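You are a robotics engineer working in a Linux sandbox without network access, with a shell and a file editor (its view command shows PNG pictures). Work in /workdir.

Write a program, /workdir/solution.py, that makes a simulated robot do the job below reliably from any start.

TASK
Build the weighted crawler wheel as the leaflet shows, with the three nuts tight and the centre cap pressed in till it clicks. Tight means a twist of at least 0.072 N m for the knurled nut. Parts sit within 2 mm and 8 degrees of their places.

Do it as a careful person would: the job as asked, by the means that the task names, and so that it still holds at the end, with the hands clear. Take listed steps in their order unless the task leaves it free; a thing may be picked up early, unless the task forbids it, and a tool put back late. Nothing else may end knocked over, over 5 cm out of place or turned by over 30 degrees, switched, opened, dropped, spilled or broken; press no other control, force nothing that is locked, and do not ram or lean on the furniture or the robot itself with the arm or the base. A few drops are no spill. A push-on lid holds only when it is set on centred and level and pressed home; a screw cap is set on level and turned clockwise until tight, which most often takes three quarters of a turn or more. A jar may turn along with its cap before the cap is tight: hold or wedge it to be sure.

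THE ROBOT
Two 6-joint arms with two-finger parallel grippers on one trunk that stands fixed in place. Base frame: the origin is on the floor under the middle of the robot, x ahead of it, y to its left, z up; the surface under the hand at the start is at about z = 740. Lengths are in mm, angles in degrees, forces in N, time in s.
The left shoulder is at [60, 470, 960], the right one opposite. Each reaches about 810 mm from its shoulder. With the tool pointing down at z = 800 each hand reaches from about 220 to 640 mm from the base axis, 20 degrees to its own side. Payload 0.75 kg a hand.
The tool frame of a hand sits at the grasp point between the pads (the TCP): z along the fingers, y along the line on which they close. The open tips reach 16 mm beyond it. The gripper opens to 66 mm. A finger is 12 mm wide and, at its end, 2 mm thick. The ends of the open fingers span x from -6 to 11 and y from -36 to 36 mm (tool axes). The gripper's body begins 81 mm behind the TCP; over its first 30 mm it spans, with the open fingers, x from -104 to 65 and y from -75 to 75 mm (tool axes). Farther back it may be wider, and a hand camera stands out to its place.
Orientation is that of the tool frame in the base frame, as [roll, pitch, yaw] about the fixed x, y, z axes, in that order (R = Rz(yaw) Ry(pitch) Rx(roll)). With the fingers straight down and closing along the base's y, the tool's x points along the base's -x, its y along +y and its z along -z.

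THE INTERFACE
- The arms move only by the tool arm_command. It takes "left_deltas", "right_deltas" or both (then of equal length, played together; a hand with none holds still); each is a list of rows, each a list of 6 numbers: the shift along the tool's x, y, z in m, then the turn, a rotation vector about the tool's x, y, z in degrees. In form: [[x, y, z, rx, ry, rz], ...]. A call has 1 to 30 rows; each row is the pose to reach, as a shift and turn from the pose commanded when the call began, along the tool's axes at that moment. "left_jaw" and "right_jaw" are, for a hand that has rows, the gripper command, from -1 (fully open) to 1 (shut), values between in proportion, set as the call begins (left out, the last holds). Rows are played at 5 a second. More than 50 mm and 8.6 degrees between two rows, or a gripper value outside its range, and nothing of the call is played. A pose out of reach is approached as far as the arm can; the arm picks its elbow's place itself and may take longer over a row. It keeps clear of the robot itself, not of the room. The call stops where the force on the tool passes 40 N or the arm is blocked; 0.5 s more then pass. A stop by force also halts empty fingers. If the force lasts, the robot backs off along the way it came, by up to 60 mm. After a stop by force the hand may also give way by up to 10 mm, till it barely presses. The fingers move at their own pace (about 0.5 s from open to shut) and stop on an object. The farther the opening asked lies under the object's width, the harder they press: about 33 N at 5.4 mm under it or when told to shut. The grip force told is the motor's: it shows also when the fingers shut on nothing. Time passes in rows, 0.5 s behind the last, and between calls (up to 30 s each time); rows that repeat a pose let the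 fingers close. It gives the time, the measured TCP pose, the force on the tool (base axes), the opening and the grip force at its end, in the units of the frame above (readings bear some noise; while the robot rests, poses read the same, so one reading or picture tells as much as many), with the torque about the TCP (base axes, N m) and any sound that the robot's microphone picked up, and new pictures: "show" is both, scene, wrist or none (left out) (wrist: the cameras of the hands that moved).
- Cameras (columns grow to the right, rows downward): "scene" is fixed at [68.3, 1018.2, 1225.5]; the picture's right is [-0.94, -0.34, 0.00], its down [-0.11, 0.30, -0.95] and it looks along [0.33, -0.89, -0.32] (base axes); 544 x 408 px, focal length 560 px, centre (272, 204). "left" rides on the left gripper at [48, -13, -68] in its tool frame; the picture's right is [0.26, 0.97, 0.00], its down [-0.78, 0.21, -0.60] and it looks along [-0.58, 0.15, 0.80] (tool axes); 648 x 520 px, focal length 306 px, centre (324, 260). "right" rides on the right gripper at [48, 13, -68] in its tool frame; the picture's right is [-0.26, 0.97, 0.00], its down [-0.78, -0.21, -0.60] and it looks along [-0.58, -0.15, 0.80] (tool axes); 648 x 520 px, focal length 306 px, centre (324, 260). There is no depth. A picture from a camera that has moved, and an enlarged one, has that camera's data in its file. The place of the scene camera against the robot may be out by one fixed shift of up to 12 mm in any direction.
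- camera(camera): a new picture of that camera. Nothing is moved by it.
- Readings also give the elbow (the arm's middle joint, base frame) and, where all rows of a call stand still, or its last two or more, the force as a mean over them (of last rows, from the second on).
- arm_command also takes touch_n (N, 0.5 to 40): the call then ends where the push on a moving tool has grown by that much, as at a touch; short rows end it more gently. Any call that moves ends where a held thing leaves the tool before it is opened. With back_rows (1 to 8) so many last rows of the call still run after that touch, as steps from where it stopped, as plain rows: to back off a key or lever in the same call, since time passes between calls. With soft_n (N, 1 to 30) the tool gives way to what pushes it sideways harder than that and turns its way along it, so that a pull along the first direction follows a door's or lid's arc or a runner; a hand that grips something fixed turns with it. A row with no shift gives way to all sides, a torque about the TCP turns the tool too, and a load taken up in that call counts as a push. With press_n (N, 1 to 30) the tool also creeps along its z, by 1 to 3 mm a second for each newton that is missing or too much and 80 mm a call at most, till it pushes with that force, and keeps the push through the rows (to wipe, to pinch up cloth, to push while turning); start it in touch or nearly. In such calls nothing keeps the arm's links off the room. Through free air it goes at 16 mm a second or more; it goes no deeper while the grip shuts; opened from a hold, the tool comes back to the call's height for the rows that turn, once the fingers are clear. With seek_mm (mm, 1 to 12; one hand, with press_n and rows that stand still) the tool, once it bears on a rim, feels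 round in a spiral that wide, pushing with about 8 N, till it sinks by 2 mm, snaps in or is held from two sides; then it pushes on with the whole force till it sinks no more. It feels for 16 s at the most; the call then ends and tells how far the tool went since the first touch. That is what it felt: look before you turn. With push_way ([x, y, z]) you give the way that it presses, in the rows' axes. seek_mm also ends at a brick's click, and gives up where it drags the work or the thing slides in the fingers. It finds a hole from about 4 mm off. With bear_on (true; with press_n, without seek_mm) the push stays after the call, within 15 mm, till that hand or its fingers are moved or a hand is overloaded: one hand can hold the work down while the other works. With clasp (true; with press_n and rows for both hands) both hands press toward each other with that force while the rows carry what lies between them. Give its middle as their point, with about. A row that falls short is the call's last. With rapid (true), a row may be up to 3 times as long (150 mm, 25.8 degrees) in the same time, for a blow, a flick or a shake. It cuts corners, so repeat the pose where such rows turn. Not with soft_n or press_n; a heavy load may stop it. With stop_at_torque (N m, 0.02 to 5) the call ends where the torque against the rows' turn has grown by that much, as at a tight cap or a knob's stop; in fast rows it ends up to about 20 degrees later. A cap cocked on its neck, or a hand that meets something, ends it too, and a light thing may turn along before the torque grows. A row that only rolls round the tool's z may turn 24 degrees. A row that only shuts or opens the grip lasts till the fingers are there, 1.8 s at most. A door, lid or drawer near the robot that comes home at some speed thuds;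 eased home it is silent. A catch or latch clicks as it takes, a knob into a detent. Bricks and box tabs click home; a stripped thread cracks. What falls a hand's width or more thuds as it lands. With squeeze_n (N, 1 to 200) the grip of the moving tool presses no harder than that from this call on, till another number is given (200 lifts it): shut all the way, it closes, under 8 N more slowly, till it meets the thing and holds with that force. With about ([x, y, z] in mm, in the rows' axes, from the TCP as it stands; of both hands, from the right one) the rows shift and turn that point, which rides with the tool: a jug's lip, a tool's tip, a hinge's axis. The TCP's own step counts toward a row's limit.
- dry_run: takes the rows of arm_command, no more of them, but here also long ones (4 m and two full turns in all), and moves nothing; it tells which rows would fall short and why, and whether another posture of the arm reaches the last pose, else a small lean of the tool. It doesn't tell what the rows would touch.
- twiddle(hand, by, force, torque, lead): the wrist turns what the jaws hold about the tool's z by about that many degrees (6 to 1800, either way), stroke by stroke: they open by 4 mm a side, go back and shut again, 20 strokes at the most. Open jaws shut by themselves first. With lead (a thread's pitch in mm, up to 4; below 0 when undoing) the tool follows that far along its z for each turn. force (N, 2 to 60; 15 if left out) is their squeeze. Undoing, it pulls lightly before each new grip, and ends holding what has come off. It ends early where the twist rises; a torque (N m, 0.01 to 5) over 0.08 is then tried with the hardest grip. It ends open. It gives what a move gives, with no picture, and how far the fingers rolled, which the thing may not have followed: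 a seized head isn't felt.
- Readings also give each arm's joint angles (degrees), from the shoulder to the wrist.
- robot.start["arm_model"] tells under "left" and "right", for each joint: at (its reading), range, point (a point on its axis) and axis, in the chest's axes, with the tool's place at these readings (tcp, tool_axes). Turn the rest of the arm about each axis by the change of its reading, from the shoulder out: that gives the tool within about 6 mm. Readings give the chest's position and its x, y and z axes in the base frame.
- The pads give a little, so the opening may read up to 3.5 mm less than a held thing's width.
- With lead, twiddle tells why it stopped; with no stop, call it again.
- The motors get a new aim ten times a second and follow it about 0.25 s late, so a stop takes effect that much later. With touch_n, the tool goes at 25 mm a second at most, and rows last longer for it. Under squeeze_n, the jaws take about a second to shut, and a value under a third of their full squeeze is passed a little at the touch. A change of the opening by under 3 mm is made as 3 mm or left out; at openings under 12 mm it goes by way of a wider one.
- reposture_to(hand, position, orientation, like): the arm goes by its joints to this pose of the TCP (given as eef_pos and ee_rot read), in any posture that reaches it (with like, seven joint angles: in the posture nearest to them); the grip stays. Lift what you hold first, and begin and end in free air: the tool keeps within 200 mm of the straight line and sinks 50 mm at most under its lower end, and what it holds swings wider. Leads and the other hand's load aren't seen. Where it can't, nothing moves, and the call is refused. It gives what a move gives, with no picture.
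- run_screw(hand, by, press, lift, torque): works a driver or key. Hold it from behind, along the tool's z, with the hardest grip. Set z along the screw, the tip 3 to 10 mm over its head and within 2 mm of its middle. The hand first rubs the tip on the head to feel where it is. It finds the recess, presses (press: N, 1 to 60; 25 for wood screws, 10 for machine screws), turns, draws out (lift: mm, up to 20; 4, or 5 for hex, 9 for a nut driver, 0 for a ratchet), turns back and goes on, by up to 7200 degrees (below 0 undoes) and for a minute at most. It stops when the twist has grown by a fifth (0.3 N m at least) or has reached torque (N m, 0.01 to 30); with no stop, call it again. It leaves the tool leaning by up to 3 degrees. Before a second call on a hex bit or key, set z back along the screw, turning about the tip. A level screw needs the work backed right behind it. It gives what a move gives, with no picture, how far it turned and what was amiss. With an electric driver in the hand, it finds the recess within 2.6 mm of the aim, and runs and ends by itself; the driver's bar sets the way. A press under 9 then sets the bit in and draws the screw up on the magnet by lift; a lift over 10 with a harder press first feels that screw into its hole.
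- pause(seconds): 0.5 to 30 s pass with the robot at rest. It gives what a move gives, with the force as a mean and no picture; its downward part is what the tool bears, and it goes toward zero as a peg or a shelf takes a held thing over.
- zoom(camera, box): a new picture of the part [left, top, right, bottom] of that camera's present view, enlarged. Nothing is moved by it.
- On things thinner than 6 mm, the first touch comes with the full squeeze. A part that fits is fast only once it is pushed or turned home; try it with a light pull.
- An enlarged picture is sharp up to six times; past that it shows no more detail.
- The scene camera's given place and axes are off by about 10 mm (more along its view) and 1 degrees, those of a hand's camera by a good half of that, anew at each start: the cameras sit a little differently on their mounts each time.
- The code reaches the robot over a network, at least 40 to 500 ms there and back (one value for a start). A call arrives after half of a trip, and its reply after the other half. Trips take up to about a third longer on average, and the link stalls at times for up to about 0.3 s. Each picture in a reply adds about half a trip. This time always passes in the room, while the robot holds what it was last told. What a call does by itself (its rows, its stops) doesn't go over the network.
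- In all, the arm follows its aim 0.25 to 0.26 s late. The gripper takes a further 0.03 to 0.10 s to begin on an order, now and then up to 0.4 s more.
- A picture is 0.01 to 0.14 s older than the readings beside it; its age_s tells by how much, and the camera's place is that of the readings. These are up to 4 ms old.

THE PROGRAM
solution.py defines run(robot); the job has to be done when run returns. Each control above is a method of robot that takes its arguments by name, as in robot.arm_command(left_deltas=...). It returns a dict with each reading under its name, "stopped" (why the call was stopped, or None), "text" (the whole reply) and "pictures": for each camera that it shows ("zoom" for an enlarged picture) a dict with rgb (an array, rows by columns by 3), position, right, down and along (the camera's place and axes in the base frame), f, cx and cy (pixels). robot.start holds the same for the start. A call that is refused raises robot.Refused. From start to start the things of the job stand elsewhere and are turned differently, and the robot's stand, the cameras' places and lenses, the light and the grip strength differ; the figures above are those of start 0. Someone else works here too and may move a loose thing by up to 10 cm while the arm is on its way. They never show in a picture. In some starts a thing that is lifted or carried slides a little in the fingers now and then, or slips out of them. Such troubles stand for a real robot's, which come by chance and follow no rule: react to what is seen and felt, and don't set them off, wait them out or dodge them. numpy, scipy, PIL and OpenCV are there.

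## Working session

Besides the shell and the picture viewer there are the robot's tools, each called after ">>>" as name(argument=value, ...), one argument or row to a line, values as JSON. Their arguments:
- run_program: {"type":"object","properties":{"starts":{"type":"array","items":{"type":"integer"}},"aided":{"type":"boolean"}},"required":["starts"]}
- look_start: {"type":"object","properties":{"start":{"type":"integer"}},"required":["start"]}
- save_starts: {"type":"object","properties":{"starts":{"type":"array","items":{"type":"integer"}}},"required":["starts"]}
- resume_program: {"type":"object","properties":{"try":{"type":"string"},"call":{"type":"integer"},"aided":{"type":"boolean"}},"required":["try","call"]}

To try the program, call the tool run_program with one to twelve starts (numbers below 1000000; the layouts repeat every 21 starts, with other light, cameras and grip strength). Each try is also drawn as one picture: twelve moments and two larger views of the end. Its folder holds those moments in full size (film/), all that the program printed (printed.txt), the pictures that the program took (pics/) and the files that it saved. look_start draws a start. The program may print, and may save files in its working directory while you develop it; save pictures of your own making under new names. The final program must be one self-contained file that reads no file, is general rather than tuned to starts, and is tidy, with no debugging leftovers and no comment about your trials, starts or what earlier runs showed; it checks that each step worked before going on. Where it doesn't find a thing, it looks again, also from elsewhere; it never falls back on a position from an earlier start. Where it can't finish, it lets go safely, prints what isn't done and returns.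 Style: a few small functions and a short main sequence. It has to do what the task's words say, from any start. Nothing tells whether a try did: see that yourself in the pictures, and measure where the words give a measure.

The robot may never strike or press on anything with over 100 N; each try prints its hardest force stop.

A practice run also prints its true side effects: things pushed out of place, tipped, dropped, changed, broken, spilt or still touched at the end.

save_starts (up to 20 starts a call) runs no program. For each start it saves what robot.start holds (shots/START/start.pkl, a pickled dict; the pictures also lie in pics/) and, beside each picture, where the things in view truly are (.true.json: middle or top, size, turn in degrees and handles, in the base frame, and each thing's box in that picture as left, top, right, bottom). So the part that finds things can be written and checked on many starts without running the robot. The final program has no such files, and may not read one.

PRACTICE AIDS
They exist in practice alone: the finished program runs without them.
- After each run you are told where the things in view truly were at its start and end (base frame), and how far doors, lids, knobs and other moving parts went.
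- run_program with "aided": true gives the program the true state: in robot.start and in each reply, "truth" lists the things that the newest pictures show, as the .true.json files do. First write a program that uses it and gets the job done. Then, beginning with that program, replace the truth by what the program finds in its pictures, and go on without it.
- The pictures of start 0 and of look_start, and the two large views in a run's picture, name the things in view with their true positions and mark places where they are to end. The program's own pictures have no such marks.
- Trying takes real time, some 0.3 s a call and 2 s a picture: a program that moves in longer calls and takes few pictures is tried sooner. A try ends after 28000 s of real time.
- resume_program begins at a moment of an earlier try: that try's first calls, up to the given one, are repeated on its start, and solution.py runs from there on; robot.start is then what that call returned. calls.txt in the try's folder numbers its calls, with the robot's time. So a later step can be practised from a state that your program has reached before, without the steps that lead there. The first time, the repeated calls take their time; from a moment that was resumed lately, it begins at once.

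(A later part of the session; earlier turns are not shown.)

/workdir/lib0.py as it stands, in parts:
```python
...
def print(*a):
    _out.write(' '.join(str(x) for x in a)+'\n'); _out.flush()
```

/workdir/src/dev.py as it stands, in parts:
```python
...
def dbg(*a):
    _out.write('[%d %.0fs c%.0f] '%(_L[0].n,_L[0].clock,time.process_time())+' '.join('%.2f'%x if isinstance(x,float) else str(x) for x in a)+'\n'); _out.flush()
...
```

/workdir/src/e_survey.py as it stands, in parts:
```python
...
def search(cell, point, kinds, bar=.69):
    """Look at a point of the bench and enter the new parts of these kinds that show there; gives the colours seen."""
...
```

```bash
cd /workdir; cp -r src src_ctx7; for s in 130 131 132 133 135 136 137 140 142 144 145 146; do echo "== $s"; grep '^\[' runs/035_start$s/dbg.txt | grep -E 'TROUBLE' | cut -c1-130; done
```

```text
== 130
[345 751s c43] !!!! TROUBLE in insert the wheel is not where it was
[350 766s c44] !!!! TROUBLE the wheel is not where it was Traceback (most recent call last):
[365 798s c46] !!!! TROUBLE in insert the wheel is not where it was
[370 812s c47] !!!! TROUBLE the wheel is not where it was Traceback (most recent call last):
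[385 842s c49] !!!! TROUBLE in insert the wheel is not where it was
[390 858s c50] !!!! TROUBLE the wheel is not where it was Traceback (most recent call last):
[406 896s c52] !!!! TROUBLE in insert the wheel is not where it was
[411 910s c53] !!!! TROUBLE the wheel is not where it was Traceback (most recent call last):
[426 940s c55] !!!! TROUBLE in insert the wheel is not where it was
[431 954s c55] !!!! TROUBLE the wheel is not where it was Traceback (most recent call last):
[491 1090s c60] !!!! TROUBLE the knurled nut is not in the fingers Traceback (most recent call last):
[644 1559s c72] !!!! TROUBLE the right arm was stopped (stopped in row 29 (right hand): the held thing left the tool; the commande
== 131
== 132
== 133
[110 170s c21] !!!! TROUBLE the right arm was stopped (stopped in row 6 (right hand): the held thing left the tool; the commanded 
== 135
[537 1161s c53] !!!! TROUBLE the knurled nut is not where it was Traceback (most recent call last):
== 136
[334 668s c42] !!!! TROUBLE the knurled nut is not where it was Traceback (most recent call last):
== 137
== 140
== 142
[479 987s c51] !!!! TROUBLE the left arm was stopped (stopped in row 27 (left hand): the held thing left the tool; the commanded p
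[539 1154s c57] !!!! TROUBLE the knurled nut is not in the fingers Traceback (most recent call last):
[727 1675s c72] !!!! TROUBLE a nut is not tight yet Traceback (most recent call last):
== 144
== 145
[849 2150s c78] !!!! TROUBLE a nut is not tight yet Traceback (most recent call last):
== 146
```

```bash
cd /workdir; ls runs/035_start130 | grep -v '^o_' | head -40; cat runs/035_start130/printed.txt | head; for s in 130 131 132 133 135 136 137 140 142 144 145 146; do echo "== $s"; grep '^\[' runs/035_start$s/dbg.txt | grep -E '#' | sed 's/^\[[^]]*\] *//' | sed 's/[0-9.]\+/N/g' | cut -c1-150 | sort | uniq -c | sort -rn | head -8; done
```

```text
calls.txt
ck_0041_s1.txt
ck_0100_s2.txt
ck_0141_s3.txt
ck_0171_s4.txt
ck_0188_s5.txt
ck_0206_s6.txt
ck_0225_s7.txt
ck_0253_s8.txt
ck_0271_s9.txt
ck_0288_s10.txt
ck_0331_s11.txt
ck_0452_s12.txt
ck_0471_s13.txt
ck_0517_s14.txt
ck_0715_s15.txt
ck_0738_s16.txt
ck_0957_s17.txt
ck_0992_s18.txt
ck_1113_s19.txt
ck_1148_s20.txt
dbg.txt
film
film.png
pics
printed.txt
solution.py
views.pkl
The wheel is built.
== 130
      6 # arm_command stopped in row N (right hand): the torque grew by the amount asked; the commanded pose is now the measured one ['stopped in row N (right
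      2 # arm_command stopped in row N (left hand): the torque grew by the amount asked; the commanded pose is now the measured one ['stopped in row N (left h
      1 # arm_command stopped in row N (right hand): the held thing left the tool; the commanded pose is now the measured one ['stopped in row N (right hand):
      1 # arm_command None ['heard: snap']
== 131
      7 # arm_command stopped in row N (left hand): the torque grew by the amount asked; the commanded pose is now the measured one ['stopped in row N (left h
      4 # arm_command stopped in row N (right hand): the torque grew by the amount asked; the commanded pose is now the measured one ['stopped in row N (right
      1 # arm_command None ['heard: snap']
== 132
      4 # arm_command stopped in row N (left hand): the torque grew by the amount asked; the commanded pose is now the measured one ['stopped in row N (left h
      2 # arm_command stopped in row N (right hand): the torque grew by the amount asked; the commanded pose is now the measured one ['stopped in row N (right
      1 # arm_command None ['heard: snap']
== 133
      4 # arm_command stopped in row N (left hand): the torque grew by the amount asked; the commanded pose is now the measured one ['stopped in row N (left h
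      2 # arm_command stopped in row N (right hand): the torque grew by the amount asked; the commanded pose is now the measured one ['stopped in row N (right
      1 # arm_command stopped in row N (right hand): the held thing left the tool; the commanded pose is now the measured one ['stopped in row N (right hand):
      1 # arm_command None ['heard: snap']
== 135
     11 # arm_command stopped in row N (left hand): the torque grew by the amount asked; the commanded pose is now the measured one ['stopped in row N (left h
      3 # arm_command stopped in row N (right hand): the torque grew by the amount asked; the commanded pose is now the measured one ['stopped in row N (right
      1 # arm_command None ['heard: snap']
== 136
      4 # arm_command stopped in row N (left hand): the torque grew by the amount asked; the commanded pose is now the measured one ['stopped in row N (left h
      2 # arm_command stopped in row N (right hand): the torque grew by the amount asked; the commanded pose is now the measured one ['stopped in row N (right
      1 # arm_command None ['heard: snap']
== 137
      4 # arm_command stopped in row N (left hand): the torque grew by the amount asked; the commanded pose is now the measured one ['stopped in row N (left h
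      3 # arm_command stopped in row N (right hand): the torque grew by the amount asked; the commanded pose is now the measured one ['stopped in row N (right
      1 # arm_command None ['heard: snap']
== 140
      4 # arm_command stopped in row N (left hand): the torque grew by the amount asked; the commanded pose is now the measured one ['stopped in row N (left h
      2 # arm_command stopped in row N (right hand): the torque grew by the amount asked; the commanded pose is now the measured one ['stopped in row N (right
      1 # arm_command None ['heard: snap']
== 142
     10 # arm_command stopped in row N (left hand): the torque grew by the amount asked; the commanded pose is now the measured one ['stopped in row N (left h
      3 # arm_command stopped in row N (right hand): the torque grew by the amount asked; the commanded pose is now the measured one ['stopped in row N (right
      1 # arm_command stopped in row N (left hand): the held thing left the tool; the commanded pose is now the measured one ['stopped in row N (left hand): t
      1 # arm_command None ['heard: snap']
== 144
      5 # arm_command stopped in row N (left hand): the torque grew by the amount asked; the commanded pose is now the measured one ['stopped in row N (left h
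      2 # arm_command stopped in row N (right hand): the torque grew by the amount asked; the commanded pose is now the measured one ['stopped in row N (right
      1 # arm_command None ['heard: snap']
== 145
     10 # arm_command stopped in row N (left hand): the torque grew by the amount asked; the commanded pose is now the measured one ['stopped in row N (left h
      4 # arm_command stopped in row N (right hand): the torque grew by the amount asked; the commanded pose is now the measured one ['stopped in row N (right
      1 # arm_command None ['heard: snap']
== 146
      4 # arm_command stopped in row N (left hand): the torque grew by the amount asked; the commanded pose is now the measured one ['stopped in row N (left h
      3 # arm_command stopped in row N (right hand): the torque grew by the amount asked; the commanded pose is now the measured one ['stopped in row N (right
      1 # arm_command None ['heard: snap']
```

```bash
cd /workdir; grep '^\[' runs/035_start130/dbg.txt | awk '{n=substr($1,2)+0} n>=325 && n<=455' | cut -c1-210
```

```text
[325 703s c41]    wheel 45 0.60 [332.17   3.93 743.44] 0.34 [-0.16 -1.16 -3.  ] [ 0.27  0.16 -1.38]
[326 703s c41]    wheel 7 0.45 [331.74   4.13 742.59] 0.14 [-0.43  0.19 -0.85] [ 0.14  0.2  -0.01]
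[330 721s c41]    wheel 7 0.62 [333.24   2.04 746.45] 0.97 [ 1.07 -1.89  3.01] [-0.52 -0.35  0.81]
[330 721s c42]    sits spoked face 0.66 0.13 746.45 0.97 T [329.0, 3.0, 780.0] d4 tilt 8 yaw -32.0
[330 721s c42]    SITS spoked face True
[331 723s c42] ==== checkpoint s11 722.90
[331 723s c42] grip for tyre right -32.87 direct True tilt 0.00 [27.36 57.59 48.6   0.96 76.1  -2.28]
[335 736s c42]    observe tyre right 0.75 0.75 [ 586.87 -237.47  767.67] [2.14 1.18 2.78] 0.32 T [580.0, -241.0, 768.0] d8 tilt 0 yaw -88.0
[335 736s c42] grip for tyre right -35.77 direct True tilt 0.00 [27.36 58.11 47.02  0.96 77.16 -2.26]
[337 741s c42]       descend [-0.6  -1.08 -1.46]
[338 743s c42]       descend [ 0.5  -0.7  -0.95]
[339 745s c42]    shut 31.80
[340 748s c42]    seat 8.24 8.71
[342 751s c42]    grip 0.75 31.80 [  3.44 -44.41  41.94] [-1.06 -0.01  0.18] [ 0.3  -0.58  0.12]
[343 751s c43]    wheel 7 0.49 [332.26   6.44 741.97] 0.20 [-0.99  4.4  -4.48] [0.71 0.37 0.04]
[344 751s c43]    wheel 45 0.61 [332.35   6.36 742.27] 0.29 [-0.89  4.31 -4.17] [0.67 0.29 0.06]
[345 751s c43]    wheel 7 0.48 [332.24   6.53 741.87] 0.17 [-0.11  0.18 -0.4 ] [0.02 0.13 0.07]
[345 751s c43] !!!! TROUBLE in insert the wheel is not where it was
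[345 751s c44] put [ 320. -180.  740.] 0.00 [ 53.39  27.53 108.9    1.49  46.19   8.35]
[347 758s c44]    grip 0.75 31.80 [  3.81 -44.36  41.85] [ 0.37  0.05 -0.09] [0.06 0.43 0.01]
[348 762s c44]    down [-0.63  1.28 -0.19]
[349 764s c44]    opened 38.80
[350 766s c44] !!!! TROUBLE the wheel is not where it was Traceback (most recent call last):
[353 774s c44]    wheel 30 0.65 [334.12   4.14 744.98] 0.62 [ 1.77 -2.21  2.71] [-0.47  0.11 -0.71]
[353 774s c45] grip for tyre right -36.24 direct True tilt 0.00 [ 45.06  31.71 100.74   0.95  49.72 105.92]
[356 784s c45]    observe tyre right 0.71 0.71 [ 318.98 -178.01  759.45] [-0.36  0.7   0.64] 0.36 T [313.0, -179.0, 761.0] d6 tilt 0 yaw -73.0
[356 784s c45] grip for tyre right -39.68 direct True tilt 0.00 [ 45.2   31.68 100.63   0.95  49.86 105.6 ]
[358 788s c45]       descend [ 0.94 -0.63 -0.04]
[359 790s c45]    shut 30.60
[360 793s c45]    seat 8.08 9.39
[362 798s c45]    grip 0.75 30.60 [  3.01 -45.11  41.4 ] [-1.14 -0.71 -1.37] [ 2.15 -0.71  0.94]
[363 798s c46]    wheel 7 0.48 [332.     6.15 741.91] 0.32 [-2.12  2.   -3.07] [ 0.38 -0.07  0.69]
[364 798s c46]    wheel 45 0.60 [332.2    6.12 742.53] 0.36 [-1.92  1.98 -2.44] [ 0.36 -0.11  0.84]
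[365 798s c46]    wheel 7 0.48 [331.97   6.22 741.73] 0.25 [-0.23  0.09 -0.8 ] [ 0.05  0.11 -0.26]
[365 798s c46] !!!! TROUBLE in insert the wheel is not where it was
[365 798s c47] put [ 320. -180.  740.] 0.00 [ 52.38  27.27 109.18   4.13  46.03   5.44]
[367 804s c47]    grip 0.75 30.60 [  3.11 -44.87  41.25] [ 0.1   0.24 -0.15] [-0.15  0.21 -0.05]
[368 808s c47]    down [ 0.63 -0.3   0.57]
[369 810s c47]    opened 38.50
[370 812s c47] !!!! TROUBLE the wheel is not where it was Traceback (most recent call last):
[373 820s c47]    wheel 30 0.65 [331.88   4.39 744.02] 0.54 [-0.32 -1.73  1.48] [-0.1  -0.16  0.71]
[373 820s c47] grip for tyre right -42.01 direct True tilt 0.00 [ 53.71  25.77 111.95   0.95  44.43  -5.  ]
[376 829s c48]    observe tyre right 0.75 0.75 [ 321.65 -179.98  759.06] [ 1.04  0.35 -0.5 ] 0.56 T [315.0, -180.0, 761.0] d7 tilt 0 yaw 33.0
[376 829s c48] grip for tyre right -43.54 direct True tilt 0.00 [ 53.61  25.86 111.92   0.95  44.37  -6.07]
[378 834s c48]       descend [-0.17  1.46 -0.6 ]
[379 836s c48]    shut 32.20
[380 839s c48]    seat 4.13 8.78
[382 842s c48]    grip 0.74 32.20 [  4.31 -44.66  41.67] [-0.73 -0.31 -0.18] [ 0.79 -0.23  0.13]
[383 842s c49]    wheel 7 0.48 [331.99   6.72 741.76] 0.34 [ 0.11  2.33 -2.26] [ 0.43  0.1  -0.91]
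[384 842s c49]    wheel 45 0.62 [331.89   6.4  742.31] 0.29 [ 0.01  2.01 -1.71] [ 0.17  0.18 -0.63]
[385 842s c49]    wheel 7 0.48 [331.99   6.52 741.98] 0.37 [ 0.1   0.12 -0.32] [ 0.03 -0.1  -0.2 ]
[385 842s c49] !!!! TROUBLE in insert the wheel is not where it was
[385 842s c49] put [ 332. -192.  740.] 0.00 [ 50.75  27.1  109.69   2.04  45.43   5.31]
[387 849s c50]    grip 0.76 32.20 [  4.6  -44.43  41.55] [ 0.29  0.23 -0.12] [-0.15  0.36  0.01]
[388 853s c50]    down [0.47 1.32 0.01]
[389 855s c50]    opened 39.00
[390 858s c50] !!!! TROUBLE the wheel is not where it was Traceback (most recent call last):
[393 866s c50]    wheel 30 0.62 [332.32   4.98 745.38] 0.82 [ 0.43 -1.42  3.07] [-0.42 -0.33  0.61]
[393 866s c50] grip for tyre right -35.90 direct True tilt 0.00 [  41.85   21.16  120.84    0.95   40.12 -122.37]
[397 880s c50]    observe tyre right 0.74 0.74 [ 333.43 -190.36  758.84] [ 0.95  0.34 -0.17] 0.28 T [327.0, -191.0, 761.0] d7 tilt 0 yaw 18.0
[397 880s c51] grip for tyre right -39.61 direct True tilt 0.00 [  41.74   21.32  120.59    0.95   40.21 -122.93]
[399 885s c51]       descend [ 0.03 -0.51  0.52]
[400 887s c51]    shut 30.60
[401 890s c51]    seat 7.36 10.29
[403 896s c51]    grip 0.73 30.60 [  2.34 -44.21  42.46] [-0.85  0.15 -0.74] [0.57 0.05 0.08]
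[404 896s c51]    wheel 7 0.47 [332.4    6.73 741.54] 0.20 [ 0.08  1.76 -3.84] [ 0.5   0.39 -0.81]
[405 896s c52]    wheel 45 0.60 [332.45   6.49 742.08] 0.32 [ 0.12  1.51 -3.3 ] [ 0.36  0.35 -0.72]
[406 896s c52]    wheel 7 0.48 [332.28   6.67 741.59] 0.15 [-0.17  0.18 -0.49] [ 0.09  0.15 -0.05]
[406 896s c52] !!!! TROUBLE in insert the wheel is not where it was
[406 896s c52] put [ 320. -180.  740.] 0.00 [ 53.3   27.03 109.65   1.7   45.47   8.1 ]
[408 902s c53]    grip 0.74 30.60 [  2.47 -44.12  42.43] [ 0.13  0.09 -0.03] [-0.06  0.11 -0.  ]
[409 906s c53]    down [0.28 1.6  0.45]
[410 908s c53]    opened 38.50
[411 910s c53] !!!! TROUBLE the wheel is not where it was Traceback (most recent call last):
[414 918s c53]    wheel 30 0.66 [334.12   4.35 745.25] 0.74 [ 1.68 -2.14  3.17] [-0.51  0.13 -0.79]
[414 918s c53] grip for tyre right -38.96 direct True tilt 0.00 [ 49.55  31.81 100.39   0.95  49.98  65.05]
[417 926s c53]    observe tyre right 0.74 0.74 [ 320.51 -178.89  759.67] [ 0.25 -0.41  0.22] 0.26 T [315.0, -179.0, 761.0] d6 tilt 0 yaw -103.0
[417 926s c54] grip for tyre right -41.44 direct True tilt 0.00 [ 49.5   31.75 100.44   0.95  49.99  64.9 ]
[419 931s c54]       descend [0.6  0.25 0.26]
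[420 933s c54]    shut 31.80
[421 936s c54]    seat 8.42 9.31
[423 940s c54]    grip 0.74 31.80 [  3.54 -45.38  42.12] [-0.92 -0.92 -1.08] [ 1.8  -1.1   1.28]
[424 940s c54]    wheel 7 0.50 [332.03   6.58 741.88] 0.21 [-2.09  2.23 -3.38] [ 0.61 -0.08  0.71]
[425 940s c55]    wheel 45 0.61 [332.16   6.5  742.06] 0.33 [-1.97  2.15 -3.19] [ 0.58 -0.21  0.64]
[426 940s c55]    wheel 7 0.48 [332.09   6.43 742.04] 0.32 [-0.07 -0.07 -0.02] [-0.04  0.04  0.15]
[426 940s c55] !!!! TROUBLE in insert the wheel is not where it was
[426 940s c55] put [ 320. -180.  740.] 0.00 [ 52.53  27.47 108.65   3.8   46.7    5.84]
[428 946s c55]    grip 0.74 31.80 [  4.18 -45.16  42.45] [0.65 0.22 0.33] [-0.23  1.08  0.08]
[429 950s c55]    down [-0.4   1.22  0.7 ]
[430 952s c55]    opened 38.80
[431 954s c55] !!!! TROUBLE the wheel is not where it was Traceback (most recent call last):
[434 962s c56]    wheel 30 0.64 [332.1    4.52 745.03] 0.81 [-0.05 -1.98  2.96] [-0.3  -0.37  0.97]
[434 962s c56] grip for tyre right -40.38 direct True tilt 0.00 [ 53.12  23.08 117.     0.95  42.04 -34.62]
[437 971s c56]    observe tyre right 0.75 0.75 [ 319.86 -179.56  759.07] [ 0.28 -0.73 -0.63] 0.48 T [313.0, -179.0, 761.0] d7 tilt 0 yaw -43.0
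[437 971s c57] grip for tyre right -42.19 direct True tilt 0.00 [ 52.9   22.96 117.41   0.95  41.75 -36.77]
[439 976s c57]       descend [-0.58  0.79  0.34]
[440 977s c57]    shut 31.90
[441 980s c57]    seat 4.47 9.12
[443 984s c57]    grip 0.68 31.80 [  3.38 -44.63  42.63] [-1.71 -0.36 -0.65] [ 0.66 -0.81  0.4 ]
[444 984s c57]    wheel 7 0.52 [331.98   6.37 742.18] 0.23 [-0.12  1.85 -2.85] [ 0.48  0.44 -0.83]
[445 989s c57]    over [ 1.36 -0.54 42.49]
[446 992s c57]    peck [ 1.62  0.65 34.64] [0.5, -0.1, -2.6]
[447 994s c57]    deep [ 1.94  1.3  18.83]
[448 996s c57]    opened 36.80
[451 1000s c57]    wheel 7 0.80 [331.98   3.02 740.94] 0.25 [-0.01 -3.35 -1.24] [-0.27  0.19  0.09]
[451 1000s c57]    sits tyre 0.68 0.16 740.94 0.25 T [328.0, 3.0, 762.0] d4 tilt 0 yaw -75.0
[451 1000s c58]    SITS tyre True
[452 1002s c58] ==== checkpoint s12 1002.10
[452 1002s c58] grip for bead ring right -40.38 direct True tilt 0.00 [ 33.97  39.27  88.71   0.95  54.23 -27.85]
[454 1005s c58]    observe bead ring right 0.91 0.91 [ 470.85 -213.93  758.19] [1.74 0.16 1.14] 0.36 T [465.0, -215.0, 757.0] d6 tilt 0 yaw -88.0
[454 1005s c58] grip for bead ring right -42.02 direct True tilt 0.00 [ 33.86  39.35  88.26   0.96  54.59 -28.14]
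```

```bash
cd /workdir; grep '^\[' runs/035_start130/dbg.txt | awk '{n=substr($1,2)+0} n>=288 && n<=326' | cut -c1-210; for s in 130 131 132 133 135 136 137 140 142 144 145 146; do echo "== $s"; grep '^\[' runs/035_start$s/dbg.txt | grep -E 'sits (spoked|tyre|bead|centre)' | cut -c1-130; done
```

```text
[288 627s c35] ==== checkpoint s10 626.70
[288 627s c36] grip for spoked face left 68.24 direct False tilt 10.00 [-23.82  58.39  51.77   1.7   60.36   4.19]
[290 630s c36]    observe spoked face left 0.91 0.91 [616.62 239.25 755.8 ] [2.63 1.76 1.01] 0.54 T [614.0, 237.0, 754.0] d4 tilt 0 yaw -136.0
[290 630s c36] grip for spoked face left 66.44 direct False tilt 10.00 [-23.56  58.77  50.8    1.67  60.96   4.4 ]
[292 636s c36]       descend [-0.16 -1.1  -0.22]
[293 637s c36]    shut 54.20
[294 640s c36] put [488.  72. 740.] 0.00 [-44.33  55.18  59.59   3.    55.6   -2.48]
[296 643s c36]    grip 0.87 54.20 [ 5.48  0.03 21.31] [-1.08  0.06 -0.74] [-0.24  0.22  0.1 ]
[297 647s c36]    down [ 0.99 -2.42  0.55]
[298 648s c36]    opened 61.10
[299 651s c36] grip for spoked face left -21.22 direct True tilt 0.00 [-44.85  63.98  41.46   3.39  75.08 116.74]
[301 656s c37]    observe spoked face left 0.82 0.82 [491.4   68.41 747.97] [ 2.46 -1.18  0.42] 0.46 T [486.0, 68.0, 747.0] d6 tilt 0 yaw -150.0
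[301 656s c37] grip for spoked face left -22.01 direct True tilt 0.00 [-44.71  64.61  40.1    3.39  75.81 132.11]
[303 662s c37]       descend [ 0.37 -0.84  0.56]
[304 664s c37]    shut 54.10
[305 667s c37]    seat 8.83 8.83
[307 672s c37]    grip 0.87 54.10 [ 1.52 -0.03 22.46] [-1.   -0.05 -0.71] [ 0.13  0.39 -0.11]
[308 672s c37]    wheel 7 0.80 [333.07   4.08 740.88] 0.77 [ 1.18  1.28 -0.33] [ 0.64 -0.65 -0.04]
[309 676s c37]    over [-0.66  0.01 54.74]
[310 679s c37]    peck [ 0.66 -0.96 45.76] [-2.0, 3.4, -1.2]
[311 682s c37]    deep [ 1.09 -0.43 33.02]
[312 683s c37]    opened 59.20
[315 687s c38]    wheel 7 0.43 [333.02   4.14 743.35] 0.13 [-0.05  0.06  2.47] [-0.82  0.18  0.47]
[316 687s c38]    wheel 45 0.57 [332.81   4.11 745.93] 0.39 [-0.26  0.03  5.05] [-1.08 -0.15 -0.36]
[317 687s c39]    wheel 7 0.45 [333.04   4.26 744.14] 0.12 [ 0.23  0.15 -1.79] [ 0.28  0.11 -0.08]
[319 692s c39]    wheel 7 0.38 [332.21   5.34 745.32] 0.08 [-0.6   1.23 -0.6 ] [0.32 0.14 0.17]
[320 692s c39]    wheel 45 0.54 [332.33   5.09 746.44] 0.66 [-0.48  0.98  0.52] [-0.23 -0.14  0.69]
[321 692s c40]    wheel 7 0.39 [332.22   5.15 744.94] 0.09 [-0.11  0.06 -1.5 ] [ 0.46  0.39 -0.58]
[324 703s c40]    wheel 7 0.45 [332.61   4.19 743.45] 0.43 [ 0.28 -0.89 -2.99] [0.27 0.04 0.15]
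[325 703s c41]    wheel 45 0.60 [332.17   3.93 743.44] 0.34 [-0.16 -1.16 -3.  ] [ 0.27  0.16 -1.38]
[326 703s c41]    wheel 7 0.45 [331.74   4.13 742.59] 0.14 [-0.43  0.19 -0.85] [ 0.14  0.2  -0.01]
== 130
[330 721s c42]    sits spoked face 0.66 0.13 746.45 0.97 T [329.0, 3.0, 780.0] d4 tilt 8 yaw -32.0
[451 1000s c57]    sits tyre 0.68 0.16 740.94 0.25 T [328.0, 3.0, 762.0] d4 tilt 0 yaw -75.0
[470 1038s c59]    sits bead ring 0.74 0.23 739.64 0.15 T [328.0, 3.0, 783.0] d5 tilt 0 yaw -32.0
[1147 2980s c116]    sits centre cap 0.97 0.24 740.38 1.24 T [317.0, -21.0, 785.0] d5 tilt 0 yaw 84.0
== 131
[345 676s c37]    sits spoked face 0.81 0.06 741.36 0.27 T [340.0, 2.0, 773.0] d4 tilt 0 yaw -147.0
[375 737s c39]    sits tyre 0.67 0.59 741.07 0.15 T [339.0, 4.0, 762.0] d6 tilt 0 yaw -72.0
[392 767s c41]    sits bead ring 0.65 0.28 740.57 0.35 T [339.0, 4.0, 783.0] d4 tilt 0 yaw -29.0
[881 2040s c79]    sits centre cap 0.97 0.48 741.24 1.61 T [354.0, -13.0, 785.0] d5 tilt 0 yaw -49.0
== 132
[358 694s c38]    sits spoked face 0.82 0.05 739.69 0.17 T [338.0, -2.0, 773.0] d4 tilt 0 yaw 87.0
[377 731s c40]    sits tyre 0.67 0.21 740.36 0.37 T [337.0, -3.0, 762.0] d4 tilt 0 yaw -76.0
[394 760s c42]    sits bead ring 0.84 0.11 740.27 0.27 T [337.0, -4.0, 783.0] d4 tilt 0 yaw -32.0
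[820 1856s c74]    sits centre cap 0.99 0.47 740.54 0.83 T [337.0, -35.0, 785.0] d4 tilt 0 yaw -67.0
== 133
[325 628s c38]    sits spoked face 0.77 0.16 740.98 0.72 T [331.0, 3.0, 773.0] d7 tilt 0 yaw -149.0
[346 677s c40]    sits tyre 0.67 0.80 740.13 0.22 T [330.0, 2.0, 762.0] d6 tilt 0 yaw 91.0
[364 710s c41]    sits bead ring 0.86 0.41 739.83 0.89 T [330.0, 1.0, 783.0] d6 tilt 0 yaw -29.0
[781 1804s c74]    sits centre cap 0.96 0.29 739.71 0.30 T [339.0, 4.0, 785.0] d6 tilt 0 yaw -177.0
== 135
[329 628s c36]    sits spoked face 0.78 0.07 739.87 0.23 T [334.0, 4.0, 773.0] d1 tilt 0 yaw -26.0
[348 665s c38]    sits tyre 0.68 0.39 741.07 0.43 T [333.0, 4.0, 762.0] d3 tilt 0 yaw -73.0
[365 694s c39]    sits bead ring 0.86 0.09 740.79 0.26 T [334.0, 3.0, 783.0] d3 tilt 0 yaw -26.0
[901 2176s c83]    sits centre cap 0.98 0.17 740.20 0.83 T [331.0, -11.0, 785.0] d4 tilt 0 yaw -116.0
== 136
[293 590s c37]    sits spoked face 0.85 0.04 739.09 0.28 T [334.0, 0.0, 773.0] d3 tilt 0 yaw -152.0
[312 628s c39]    sits tyre 0.72 0.28 739.83 0.25 T [334.0, 0.0, 762.0] d3 tilt 0 yaw -76.0
[329 659s c40]    sits bead ring 0.86 0.27 740.17 0.66 T [334.0, 0.0, 783.0] d3 tilt 0 yaw -32.0
[740 1790s c77]    sits centre cap 0.98 0.34 739.83 0.55 T [330.0, 1.0, 785.0] d3 tilt 0 yaw -139.0
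== 137
[291 554s c32]    sits spoked face 0.74 0.26 740.61 0.57 T [340.0, 0.0, 773.0] d2 tilt 0 yaw -30.0
[310 592s c34]    sits tyre 0.73 0.62 740.61 0.21 T [340.0, 0.0, 762.0] d4 tilt 0 yaw -83.0
[327 620s c35]    sits bead ring 0.82 0.13 740.72 0.39 T [339.0, 0.0, 783.0] d2 tilt 0 yaw -31.0
[723 1656s c69]    sits centre cap 0.98 0.23 740.56 0.47 T [346.0, -13.0, 785.0] d3 tilt 0 yaw 90.0
== 140
[305 663s c37]    sits spoked face 0.83 0.04 740.39 0.46 T [327.0, 6.0, 773.0] d3 tilt 0 yaw -150.0
[323 704s c39]    sits tyre 0.59 0.33 742.04 0.35 T [325.0, 4.0, 762.0] d3 tilt 0 yaw -77.0
[340 739s c40]    sits bead ring 0.70 0.49 741.24 0.61 T [326.0, 4.0, 783.0] d4 tilt 0 yaw -29.0
[748 1922s c74]    sits centre cap 0.97 0.35 741.32 0.33 T [320.0, 13.0, 785.0] d4 tilt 0 yaw 76.0
== 142
[312 562s c38]    sits spoked face 0.84 0.01 739.97 0.19 T [332.0, 10.0, 773.0] d7 tilt 0 yaw 91.0
[330 596s c39]    sits tyre 0.64 0.76 740.40 0.15 T [332.0, 10.0, 762.0] d7 tilt 0 yaw -136.0
[347 624s c41]    sits bead ring 0.79 0.10 739.42 0.63 T [332.0, 10.0, 783.0] d7 tilt 0 yaw -28.0
[1057 2526s c101]    sits centre cap 0.98 0.17 740.04 0.37 T [308.0, 33.0, 785.0] d7 tilt 0 yaw -53.0
== 144
[328 637s c39]    sits spoked face 0.82 0.05 740.11 0.33 T [333.0, 10.0, 773.0] d2 tilt 0 yaw -28.0
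[347 675s c40]    sits tyre 0.67 0.66 740.11 0.22 T [333.0, 9.0, 762.0] d5 tilt 0 yaw -75.0
[364 704s c42]    sits bead ring 0.85 0.11 739.73 0.36 T [333.0, 8.0, 783.0] d4 tilt 0 yaw -149.0
[792 1822s c76]    sits centre cap 0.94 0.62 739.55 0.17 T [341.0, 15.0, 785.0] d3 tilt 0 yaw 54.0
== 145
[309 636s c37]    sits spoked face 0.85 0.05 740.23 0.25 T [333.0, 4.0, 773.0] d1 tilt 0 yaw 92.0
[327 674s c39]    sits tyre 0.65 0.24 741.19 0.18 T [332.0, 4.0, 762.0] d2 tilt 0 yaw -84.0
[344 705s c41]    sits bead ring 0.85 0.11 740.78 0.29 T [333.0, 4.0, 783.0] d2 tilt 0 yaw -148.0
[980 2500s c89]    sits centre cap 0.98 0.25 741.04 0.85 T [331.0, 24.0, 785.0] d2 tilt 0 yaw 3.0
== 146
[332 680s c34]    sits spoked face 0.85 0.03 741.16 0.17 T [333.0, -3.0, 773.0] d5 tilt 0 yaw -149.0
[352 723s c35]    sits tyre 0.64 0.16 741.37 0.46 T [332.0, -5.0, 762.0] d4 tilt 0 yaw -73.0
[370 756s c37]    sits bead ring 0.83 0.55 740.90 0.64 T [332.0, -6.0, 783.0] d4 tilt 0 yaw -29.0
[824 1996s c73]    sits centre cap 0.96 0.27 741.03 0.10 T [340.0, 4.0, 785.0] d4 tilt 0 yaw -22.0
```

```bash
cd /workdir; grep '^\[' runs/035_start130/dbg.txt | awk '{n=substr($1,2)+0} n>=471 && n<=716' | grep -vE 'descend|wheel 7 0.[6-9]' | sed 's/stopped in row//; s/; the commanded.*//' | cut -c1-190
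```

```text
[471 1040s c59] ==== checkpoint s13 1039.80
[471 1040s c59] grip for knurled nut right 71.67 direct False tilt 45.00 [ 10.77  61.73  58.2   39.26  22.96 -50.05]
[473 1046s c59]    observe knurled nut right 0.87 0.87 [ 731.35 -281.64  746.21] [ 2.14  2.98 -0.44] 0.56 T [726.0, -288.0, 745.0] d8 tilt 0 yaw 100.0
[473 1046s c59] grip for knurled nut right 71.46 direct False tilt 45.00 [ 11.04  62.39  56.9   37.85  23.3  -48.36]
[477 1056s c59]    shut 11.40
[478 1058s c59] put [440. -72. 740.] 0.00 [  30.64   50.56   82.6    61.92   52.81 -116.17]
[480 1064s c59]    grip 0.84 11.40 [ 7.58  0.03 17.82] [-1.43 -0.08  0.66] [-0.11 -0.76  0.19]
[481 1068s c59]    down [ 0.61  0.83 -0.18]
[482 1070s c59]    opened 20.50
[483 1072s c60] grip for knurled nut right -39.74 direct True tilt 0.00 [ 45.72  55.14  59.5    0.96  67.62 -44.08]
[485 1076s c60]    observe knurled nut right 0.76 0.76 [441.33 -72.83 751.27] [ 0.72 -1.64  5.95] 11.46 T [436.0, -73.0, 745.0] d8 tilt 0 yaw 175.0
[485 1076s c60] grip for knurled nut right -42.24 direct True tilt 0.00 [ 45.55  54.37  59.82   0.96  68.08 -43.85]
[491 1090s c60]    shut 0.00
[491 1090s c60] !!!! TROUBLE the knurled nut is not in the fingers Traceback (most recent call last):
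[494 1094s c60]    observe knurled nut right 0.87 0.87 [441.3  -72.9  753.58] [-0.95 -0.06  8.08] 12.22 T [436.0, -73.0, 745.0] d10 tilt 0 yaw 175.0
[497 1103s c61]    wheel 30 0.71 [330.89   3.58 740.52] 0.32 [-1.95  0.54  0.88] [-0.14  0.11  0.01]
[497 1103s c61] grip for knurled nut right -33.78 direct True tilt 0.00 [ 45.09  52.77  62.55   0.96  66.94 150.63]
[500 1114s c61]    observe knurled nut right 0.68 0.87 [442.11 -70.86 745.89] [ 0.81  2.04 -7.68] 4.74 T [436.0, -73.0, 745.0] d7 tilt 0 yaw 175.0
[500 1114s c62] grip for knurled nut right -38.79 direct True tilt 0.00 [ 45.18  54.01  61.66   0.96  66.58 150.48]
[503 1122s c62]    shut 11.80
[504 1125s c62]    seat 6.98 6.98
[507 1136s c62]    grip 0.73 11.80 [ 4.    0.07 17.59] [ 0.08  0.05 -2.08] [-0.15 -0.1  -0.  ]
[509 1140s c62]    over [-0.93 -0.7  54.06]
[510 1143s c62]    peck [ 0.78  0.35 51.23] [-0.1, 2.4, 3.2]
[513 1150s c62]    opened 17.80
[516 1155s c63]    sits knurled nut 0.92 0.06 739.59 0.86 T [341.0, -16.0, 795.0] d4 tilt 0 yaw 24.0
[516 1155s c63]    SITS knurled nut True
[517 1157s c63] ==== checkpoint s14 1157.20
[519 1161s c63]    TRUTH ([329.0, 4.0, 765.0], -151.0, 0, [(795.0, 175)])
[522 1174s c63]    stroke 8.30 False 240.25 11.40 [-0.91 -0.94 50.74] [-2.8, -3.1, 8.3] 20.00
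[525 1180s c64]    TRUTH ([330.0, 3.0, 765.0], -151.0, 0, [(795.0, 295)])
[529 1195s c64]    stroke 8.30 False 240.04 11.40 [-0.73 -1.02 48.94] [0.1, 2.5, 8.8] 20.40
[532 1201s c64]    TRUTH ([330.0, 1.0, 765.0], -153.0, 0, [(794.0, 72)])
[536 1216s c64]    stroke 8.30 False 240.58 11.40 [-2.34 -1.21 48.79] [-6.1, -7.8, 5.8] 20.20
[539 1222s c65]    TRUTH ([331.0, 0.0, 765.0], -155.0, 0, [(794.0, 209)])
[542 1235s c65]    stroke 8.30 False 240.49 11.40 [-2.41 -1.64 48.87] [-1.2, -1.3, 6.9] 20.10
[545 1241s c65]    TRUTH ([332.0, -2.0, 765.0], -156.0, 0, [(794.0, 345)])
[549 1256s c65]    stroke 8.30 False 240.34 11.40 [-1.07 -1.35 48.87] [-4.9, -6.3, 8.4] 20.10
[552 1262s c66]    TRUTH ([332.0, -3.0, 765.0], -157.0, 0, [(793.0, 121)])
[556 1278s c66]    stroke 8.30 False 240.19 11.40 [-2.08 -1.29 48.51] [-4.9, -4.9, 6.2] 20.30
[559 1283s c66]    TRUTH ([332.0, -4.0, 765.0], -159.0, 0, [(793.0, 258)])
[563 1299s c66]    stroke 8.30 False 240.46 11.40 [-1.67 -1.03 48.63] [4.0, 7.5, 8.6] 19.80
[566 1304s c66]    TRUTH ([332.0, -5.0, 765.0], -159.0, 0, [(792.0, 32)])
[570 1322s c66]    stroke 8.30 False 240.44 11.40 [-2.28 -1.56 48.49] [4.7, 7.5, 8.1] 20.30
[572 1327s c68] hold -69.15 49 14.92 left 30 [ -42.59   44.66  110.28 -115.41   58.93  152.49] 72.00 87.14 r 23.95
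[580 1358s c68]    press 7 10.70 [334.72  18.51 788.24]
[581 1361s c68]    press 10 13.00 [333.96  18.07 787.76]
[582 1364s c68]    press 13 17.50 [334.19  17.73 787.75]
[583 1364s c68]    TRUTH ([333.0, -6.0, 765.0], -160.0, 0, [(792.0, 168)])
[586 1377s c68]    stroke 3 False 89.69 11.40 [-0.41  0.49 50.49] [0.3, -0.9, 9.2] 20.00
[589 1381s c69]    TRUTH ([333.0, -7.0, 765.0], -160.0, 0, [(792.0, 76)])
[592 1399s c69]    stroke 3 False 89.62 11.40 [-0.46  0.38 50.82] [-3.2, -5.0, 7.4] 19.60
[595 1403s c69]    TRUTH ([333.0, -7.0, 765.0], -160.0, 0, [(792.0, 346)])
[599 1423s c69]    stroke 3 False 88.99 11.50 [-1.33 -0.59 49.58] [0.3, 0.6, 6.3] 20.10
[602 1427s c70]    TRUTH ([332.0, -8.0, 765.0], -161.0, 0, [(791.0, 262)])
[607 1447s c70]    stroke 3 False 90.00 11.80 [-1.71 -2.11 47.77] [-1.5, -1.3, 5.0] 19.70
[610 1451s c70]    TRUTH ([331.0, -9.0, 765.0], -164.0, 0, [(791.0, 251)])
[613 1465s c71]    # arm_command  22 (right hand): the torque grew by the amount asked
[613 1465s c71]    stroke 3 True 61.38 11.50 [-2.22 -3.36 48.38] [1.9, 3.1, 1.4] 20.10
[616 1471s c71]    press 7 5.20 [333.86  17.89 787.99]
[617 1474s c71]    press 10 11.90 [334.04  18.   787.78]
[618 1477s c71]    press 13 14.70 [334.04  18.09 787.7 ]
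[619 1477s c71]    TRUTH ([331.0, -10.0, 765.0], -165.0, 0, [(791.0, 247)])
[624 1496s c71]    # arm_command  25 (right hand): the torque grew by the amount asked
[624 1496s c71]    stroke 3 True 69.95 11.40 [-2.67 -4.16 49.57] [0.3, 1.6, 0.7] 19.60
[627 1502s c71]    press 7 10.60 [333.59  17.9  787.88]
[628 1505s c71]    press 10 11.40 [333.69  18.02 787.78]
[629 1508s c71]    press 13 14.90 [333.73  18.16 787.65]
[630 1508s c72]    TRUTH ([330.0, -12.0, 765.0], -167.0, 0, [(791.0, 243)])
[634 1526s c72]    stroke 3 False 89.11 12.10 [-0.75 -0.96 48.87] [0.8, 0.8, 5.4] 19.90
[637 1531s c72]    TRUTH ([330.0, -13.0, 766.0], -169.0, 1, [(792.0, 238)])
[641 1550s c72]    # arm_command  29 (right hand): the held thing left the tool
[644 1559s c72] !!!! TROUBLE the right arm was stopped ( 29 (right hand): the held thing left the tool
[649 1572s c73]    wheel 30 0.78 [330.94 -17.02 738.76] 0.32 [-3.67 -4.05 -1.88] [ 0.92  0.   -0.04]
[649 1572s c74] hold -79.19 67 14.98 left 40 [ -41.2    48.12  101.11 -100.31   62.11  143.89] 72.00 76.31 r 23.99
[656 1597s c74]    press 7 9.30 [330.59   6.91 788.76]
[657 1600s c74]    press 10 13.90 [331.09   6.85 788.65]
[658 1603s c74]    press 13 17.70 [331.71   6.8  788.34]
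[659 1603s c75]    TRUTH ([326.0, -17.0, 765.0], -170.0, 0, [(791.0, 239)])
[662 1620s c75]    stroke 3 False 89.05 12.10 [-0.32 -1.62 46.67] [0.1, 0.9, 4.1] 20.50
[665 1624s c75]    TRUTH ([325.0, -19.0, 765.0], -172.0, 0, [(791.0, 235)])
[668 1640s c75]    stroke 3 False 88.95 12.00 [-0.11 -1.16 45.6 ] [-2.7, -4.0, 6.3] 20.50
[671 1644s c76]    TRUTH ([325.0, -19.0, 765.0], -173.0, 0, [(791.0, 230)])
[676 1665s c76]    stroke 3 False 89.10 11.90 [-0.03 -1.34 47.  ] [5.4, 10.8, 7.5] 20.10
[679 1669s c76]    TRUTH ([324.0, -20.0, 765.0], -174.0, 0, [(791.0, 225)])
[682 1685s c76]    stroke 3 False 89.26 11.50 [ 0.81 -0.91 46.83] [-0.5, -1.6, 7.0] 19.90
[685 1689s c77]    TRUTH ([323.0, -21.0, 765.0], -176.0, 0, [(791.0, 221)])
[688 1704s c77]    stroke 3 False 89.92 11.50 [ 0.26 -0.78 45.95] [2.1, 3.6, 5.4] 19.70
[691 1708s c77]    TRUTH ([323.0, -22.0, 765.0], -178.0, 0, [(791.0, 218)])
[694 1724s c77]    stroke 3 False 90.10 11.60 [ 0.76 -0.5  47.96] [-3.3, -4.1, 4.7] 20.20
[697 1728s c78]    TRUTH ([322.0, -22.0, 765.0], -180.0, 0, [(791.0, 214)])
[700 1736s c78]    # arm_command  5 (right hand): the torque grew by the amount asked
[700 1736s c78]    stroke 3 True 9.84 11.50 [-0.18 -0.43 49.74] [2.1, 2.8, 0.6] 19.60
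[703 1742s c78]    press 7 8.30 [332.77   7.27 788.62]
[704 1745s c78]    press 10 9.90 [333.01   7.41 788.4 ]
[705 1748s c78]    press 13 14.60 [332.53   9.63 783.86]
[706 1748s c78]    TRUTH ([322.0, -23.0, 766.0], -180.0, 1, [(792.0, 215)])
[709 1756s c78]    # arm_command  5 (right hand): the torque grew by the amount asked
[709 1756s c78]    stroke 3 True 10.32 11.40 [ 0.35 -0.63 49.33] [1.9, 2.7, 0.5] 20.60
[711 1760s c78]    TIGHT
[712 1760s c79]    TRUTH ([322.0, -24.0, 765.0], -179.0, 0, [(791.0, 214)])
[715 1768s c79] ==== checkpoint s15 1768.40
[715 1768s c79] grip for knurled nut right -41.68 direct True tilt 0.00 [ 13.09  31.17 105.78   0.95  45.19  28.1 ]
```

```bash
cd /workdir; cat > q25.py <<'E'
import re,sys,glob,ast
for d in sorted(glob.glob('runs/%s_start*'%sys.argv[1])):
    L=[l for l in open(d+'/dbg.txt') if l.startswith('[')]
    seq=[];last=None;pend=None;F=[]
    for l in L:
        if 'SITS knurled' in l: seq=[];last=None;pend=None;tot=0
        m=re.search(r'TRUTH (\(.*\))',l)
        if m:
            t=ast.literal_eval(m.group(1)); nuts=t[3]
            cur=[n[1] for n in nuts]
            if pend:
                if last and len(cur)==len(last):
                    dl=[(a-b+20)%360-20 for a,b in zip(last,cur)]
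                    adv=max(dl,key=abs)
                else: adv=None
                if pend[0]!='8.30': seq.append('%s%s/%s'%('*' if pend[1]=='True' else '',round(float(pend[2])),adv))
                elif pend[1]=='True' or (adv is not None and adv<200): seq.append('F%s%s/%s'%('*' if pend[1]=='True' else '',round(float(pend[2])),adv))
                pend=None
            last=cur
        m=re.search(r'stroke (\S+) (\S+) (\S+) .* (\S+)$',l)
        if m: pend=m.groups(); F.append(float(pend[3]))
        if 'TROUBLE' in l and seq: seq.append('T')
        if re.search(r'checkpoint s(15|17|19)',l): print(d[-3:],'F%.0f'%F[-1],' '.join(seq))
E
python q25.py 035
```

```text
130 F21 90/92 90/90 89/84 90/11 *61/4 *70/4 89/5 T 89/4 89/5 89/5 89/4 90/3 90/4 *10/-1 *10/1
130 F20 52/37 52/44 52/45 51/45 52/43 51/32 51/3 51/2 51/1 52/2 51/-1 90/20 89/8 89/6 89/6 89/2 89/0 89/1 90/-1 89/1 89/-1 *7/0 *8/0
130 F20 89/70 90/87 89/88 89/39 90/8 89/4 *9/0 *13/2
131 F25 90/97 90/91 89/89 *28/29 *30/0
131 F25 90/102 90/90 89/82 *46/4 *5/2
131 F25 90/84 90/89 89/87 *42/38 90/10 *57/3 *60/3 *61/-1 *63/2 *67/3 *22/-1
132 F33 90/91 89/97 *59/59 *17/3
132 F33 90/91 90/90 89/62 *31/29 *39/8
132 F33 90/90 90/88 89/70 90/54 *18/3 *15/1
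133 F33 90/85 89/85 *35/31 *38/3
133 F33 90/91 89/88 *52/25 *12/3
133 F33 89/None 89/None *71/69 *29/2
135 F20 89/85 90/88 89/86 90/21 *67/3 *71/2 *69/1 *71/2 *74/3 *32/1
135 F20 89/79 90/90 89/86 90/18 *84/6 *69/-1 89/2 *73/-1 *72/1 *26/0
135 F20 90/71 90/87 90/90 89/54 *67/7 89/3 *70/1 *30/1
136 F33 90/90 89/69 *21/17 *18/1
136 F33 90/90 89/86 *22/22 *21/1
136 F33 90/91 89/90 *28/28 *23/-1
137 F31 90/83 90/89 89/87 90/49 *7/0 *7/-1
137 F30 89/78 90/90 89/89 *62/59 *13/-1
137 F32 90/91 90/99 *87/86 *70/22 *22/1
140 F32 90/92 89/91 *45/45 *5/5
140 F32 89/85 90/87 89/85 *24/21 *24/2
140 F31 90/98 90/92 *88/84 *48/4
142 F26 89/84 90/90 89/85 *81/31 T *76/3 *81/3 *86/4 *41/0
142 F27 90/85 90/74 89/88 89/42 90/10 *17/-1 89/7 89/3 89/6 89/2 89/2 89/-1 89/1 T 89/-1 90/-1 90/1 90/0 *8/0 *57/0 89/-1 90/1 89/-1 90/1 *19/-1 *13/0
142 F26 90/89 90/90 89/86 89/40 89/3 *54/2 90/1 90/1 90/2 90/3 *20/2 *18/0
144 F33 90/96 89/90 *19/20 *21/0
144 F33 90/90 89/90 89/62 88/39 *44/1 89/-1 *5/0 *3/1
144 F33 90/90 89/84 *63/43 *23/3
145 F23 90/103 90/89 89/80 *48/9 90/6 *58/4 89/6 89/3 *79/0 *34/1
145 F23 89/82 89/89 89/84 90/7 89/1 *53/0 *8/-1
145 F23 89/78 90/90 90/89 90/61 *82/14 89/5 89/-1 89/1 89/1 89/-1 *48/1 89/1 *2/1 T *53/1 90/2 90/0 90/1 90/0 90/1 *57/1 89/-1 *60/1 *62/1 *15/0
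146 F22 90/90 90/89 89/66 89/38 89/1 89/-1 89/1 *47/-1 90/1 *7/-1 *7/0
146 F22 90/90 90/89 89/67 *29/26 *35/3
146 F22 90/83 90/87 89/86 *81/33 *37/1
```

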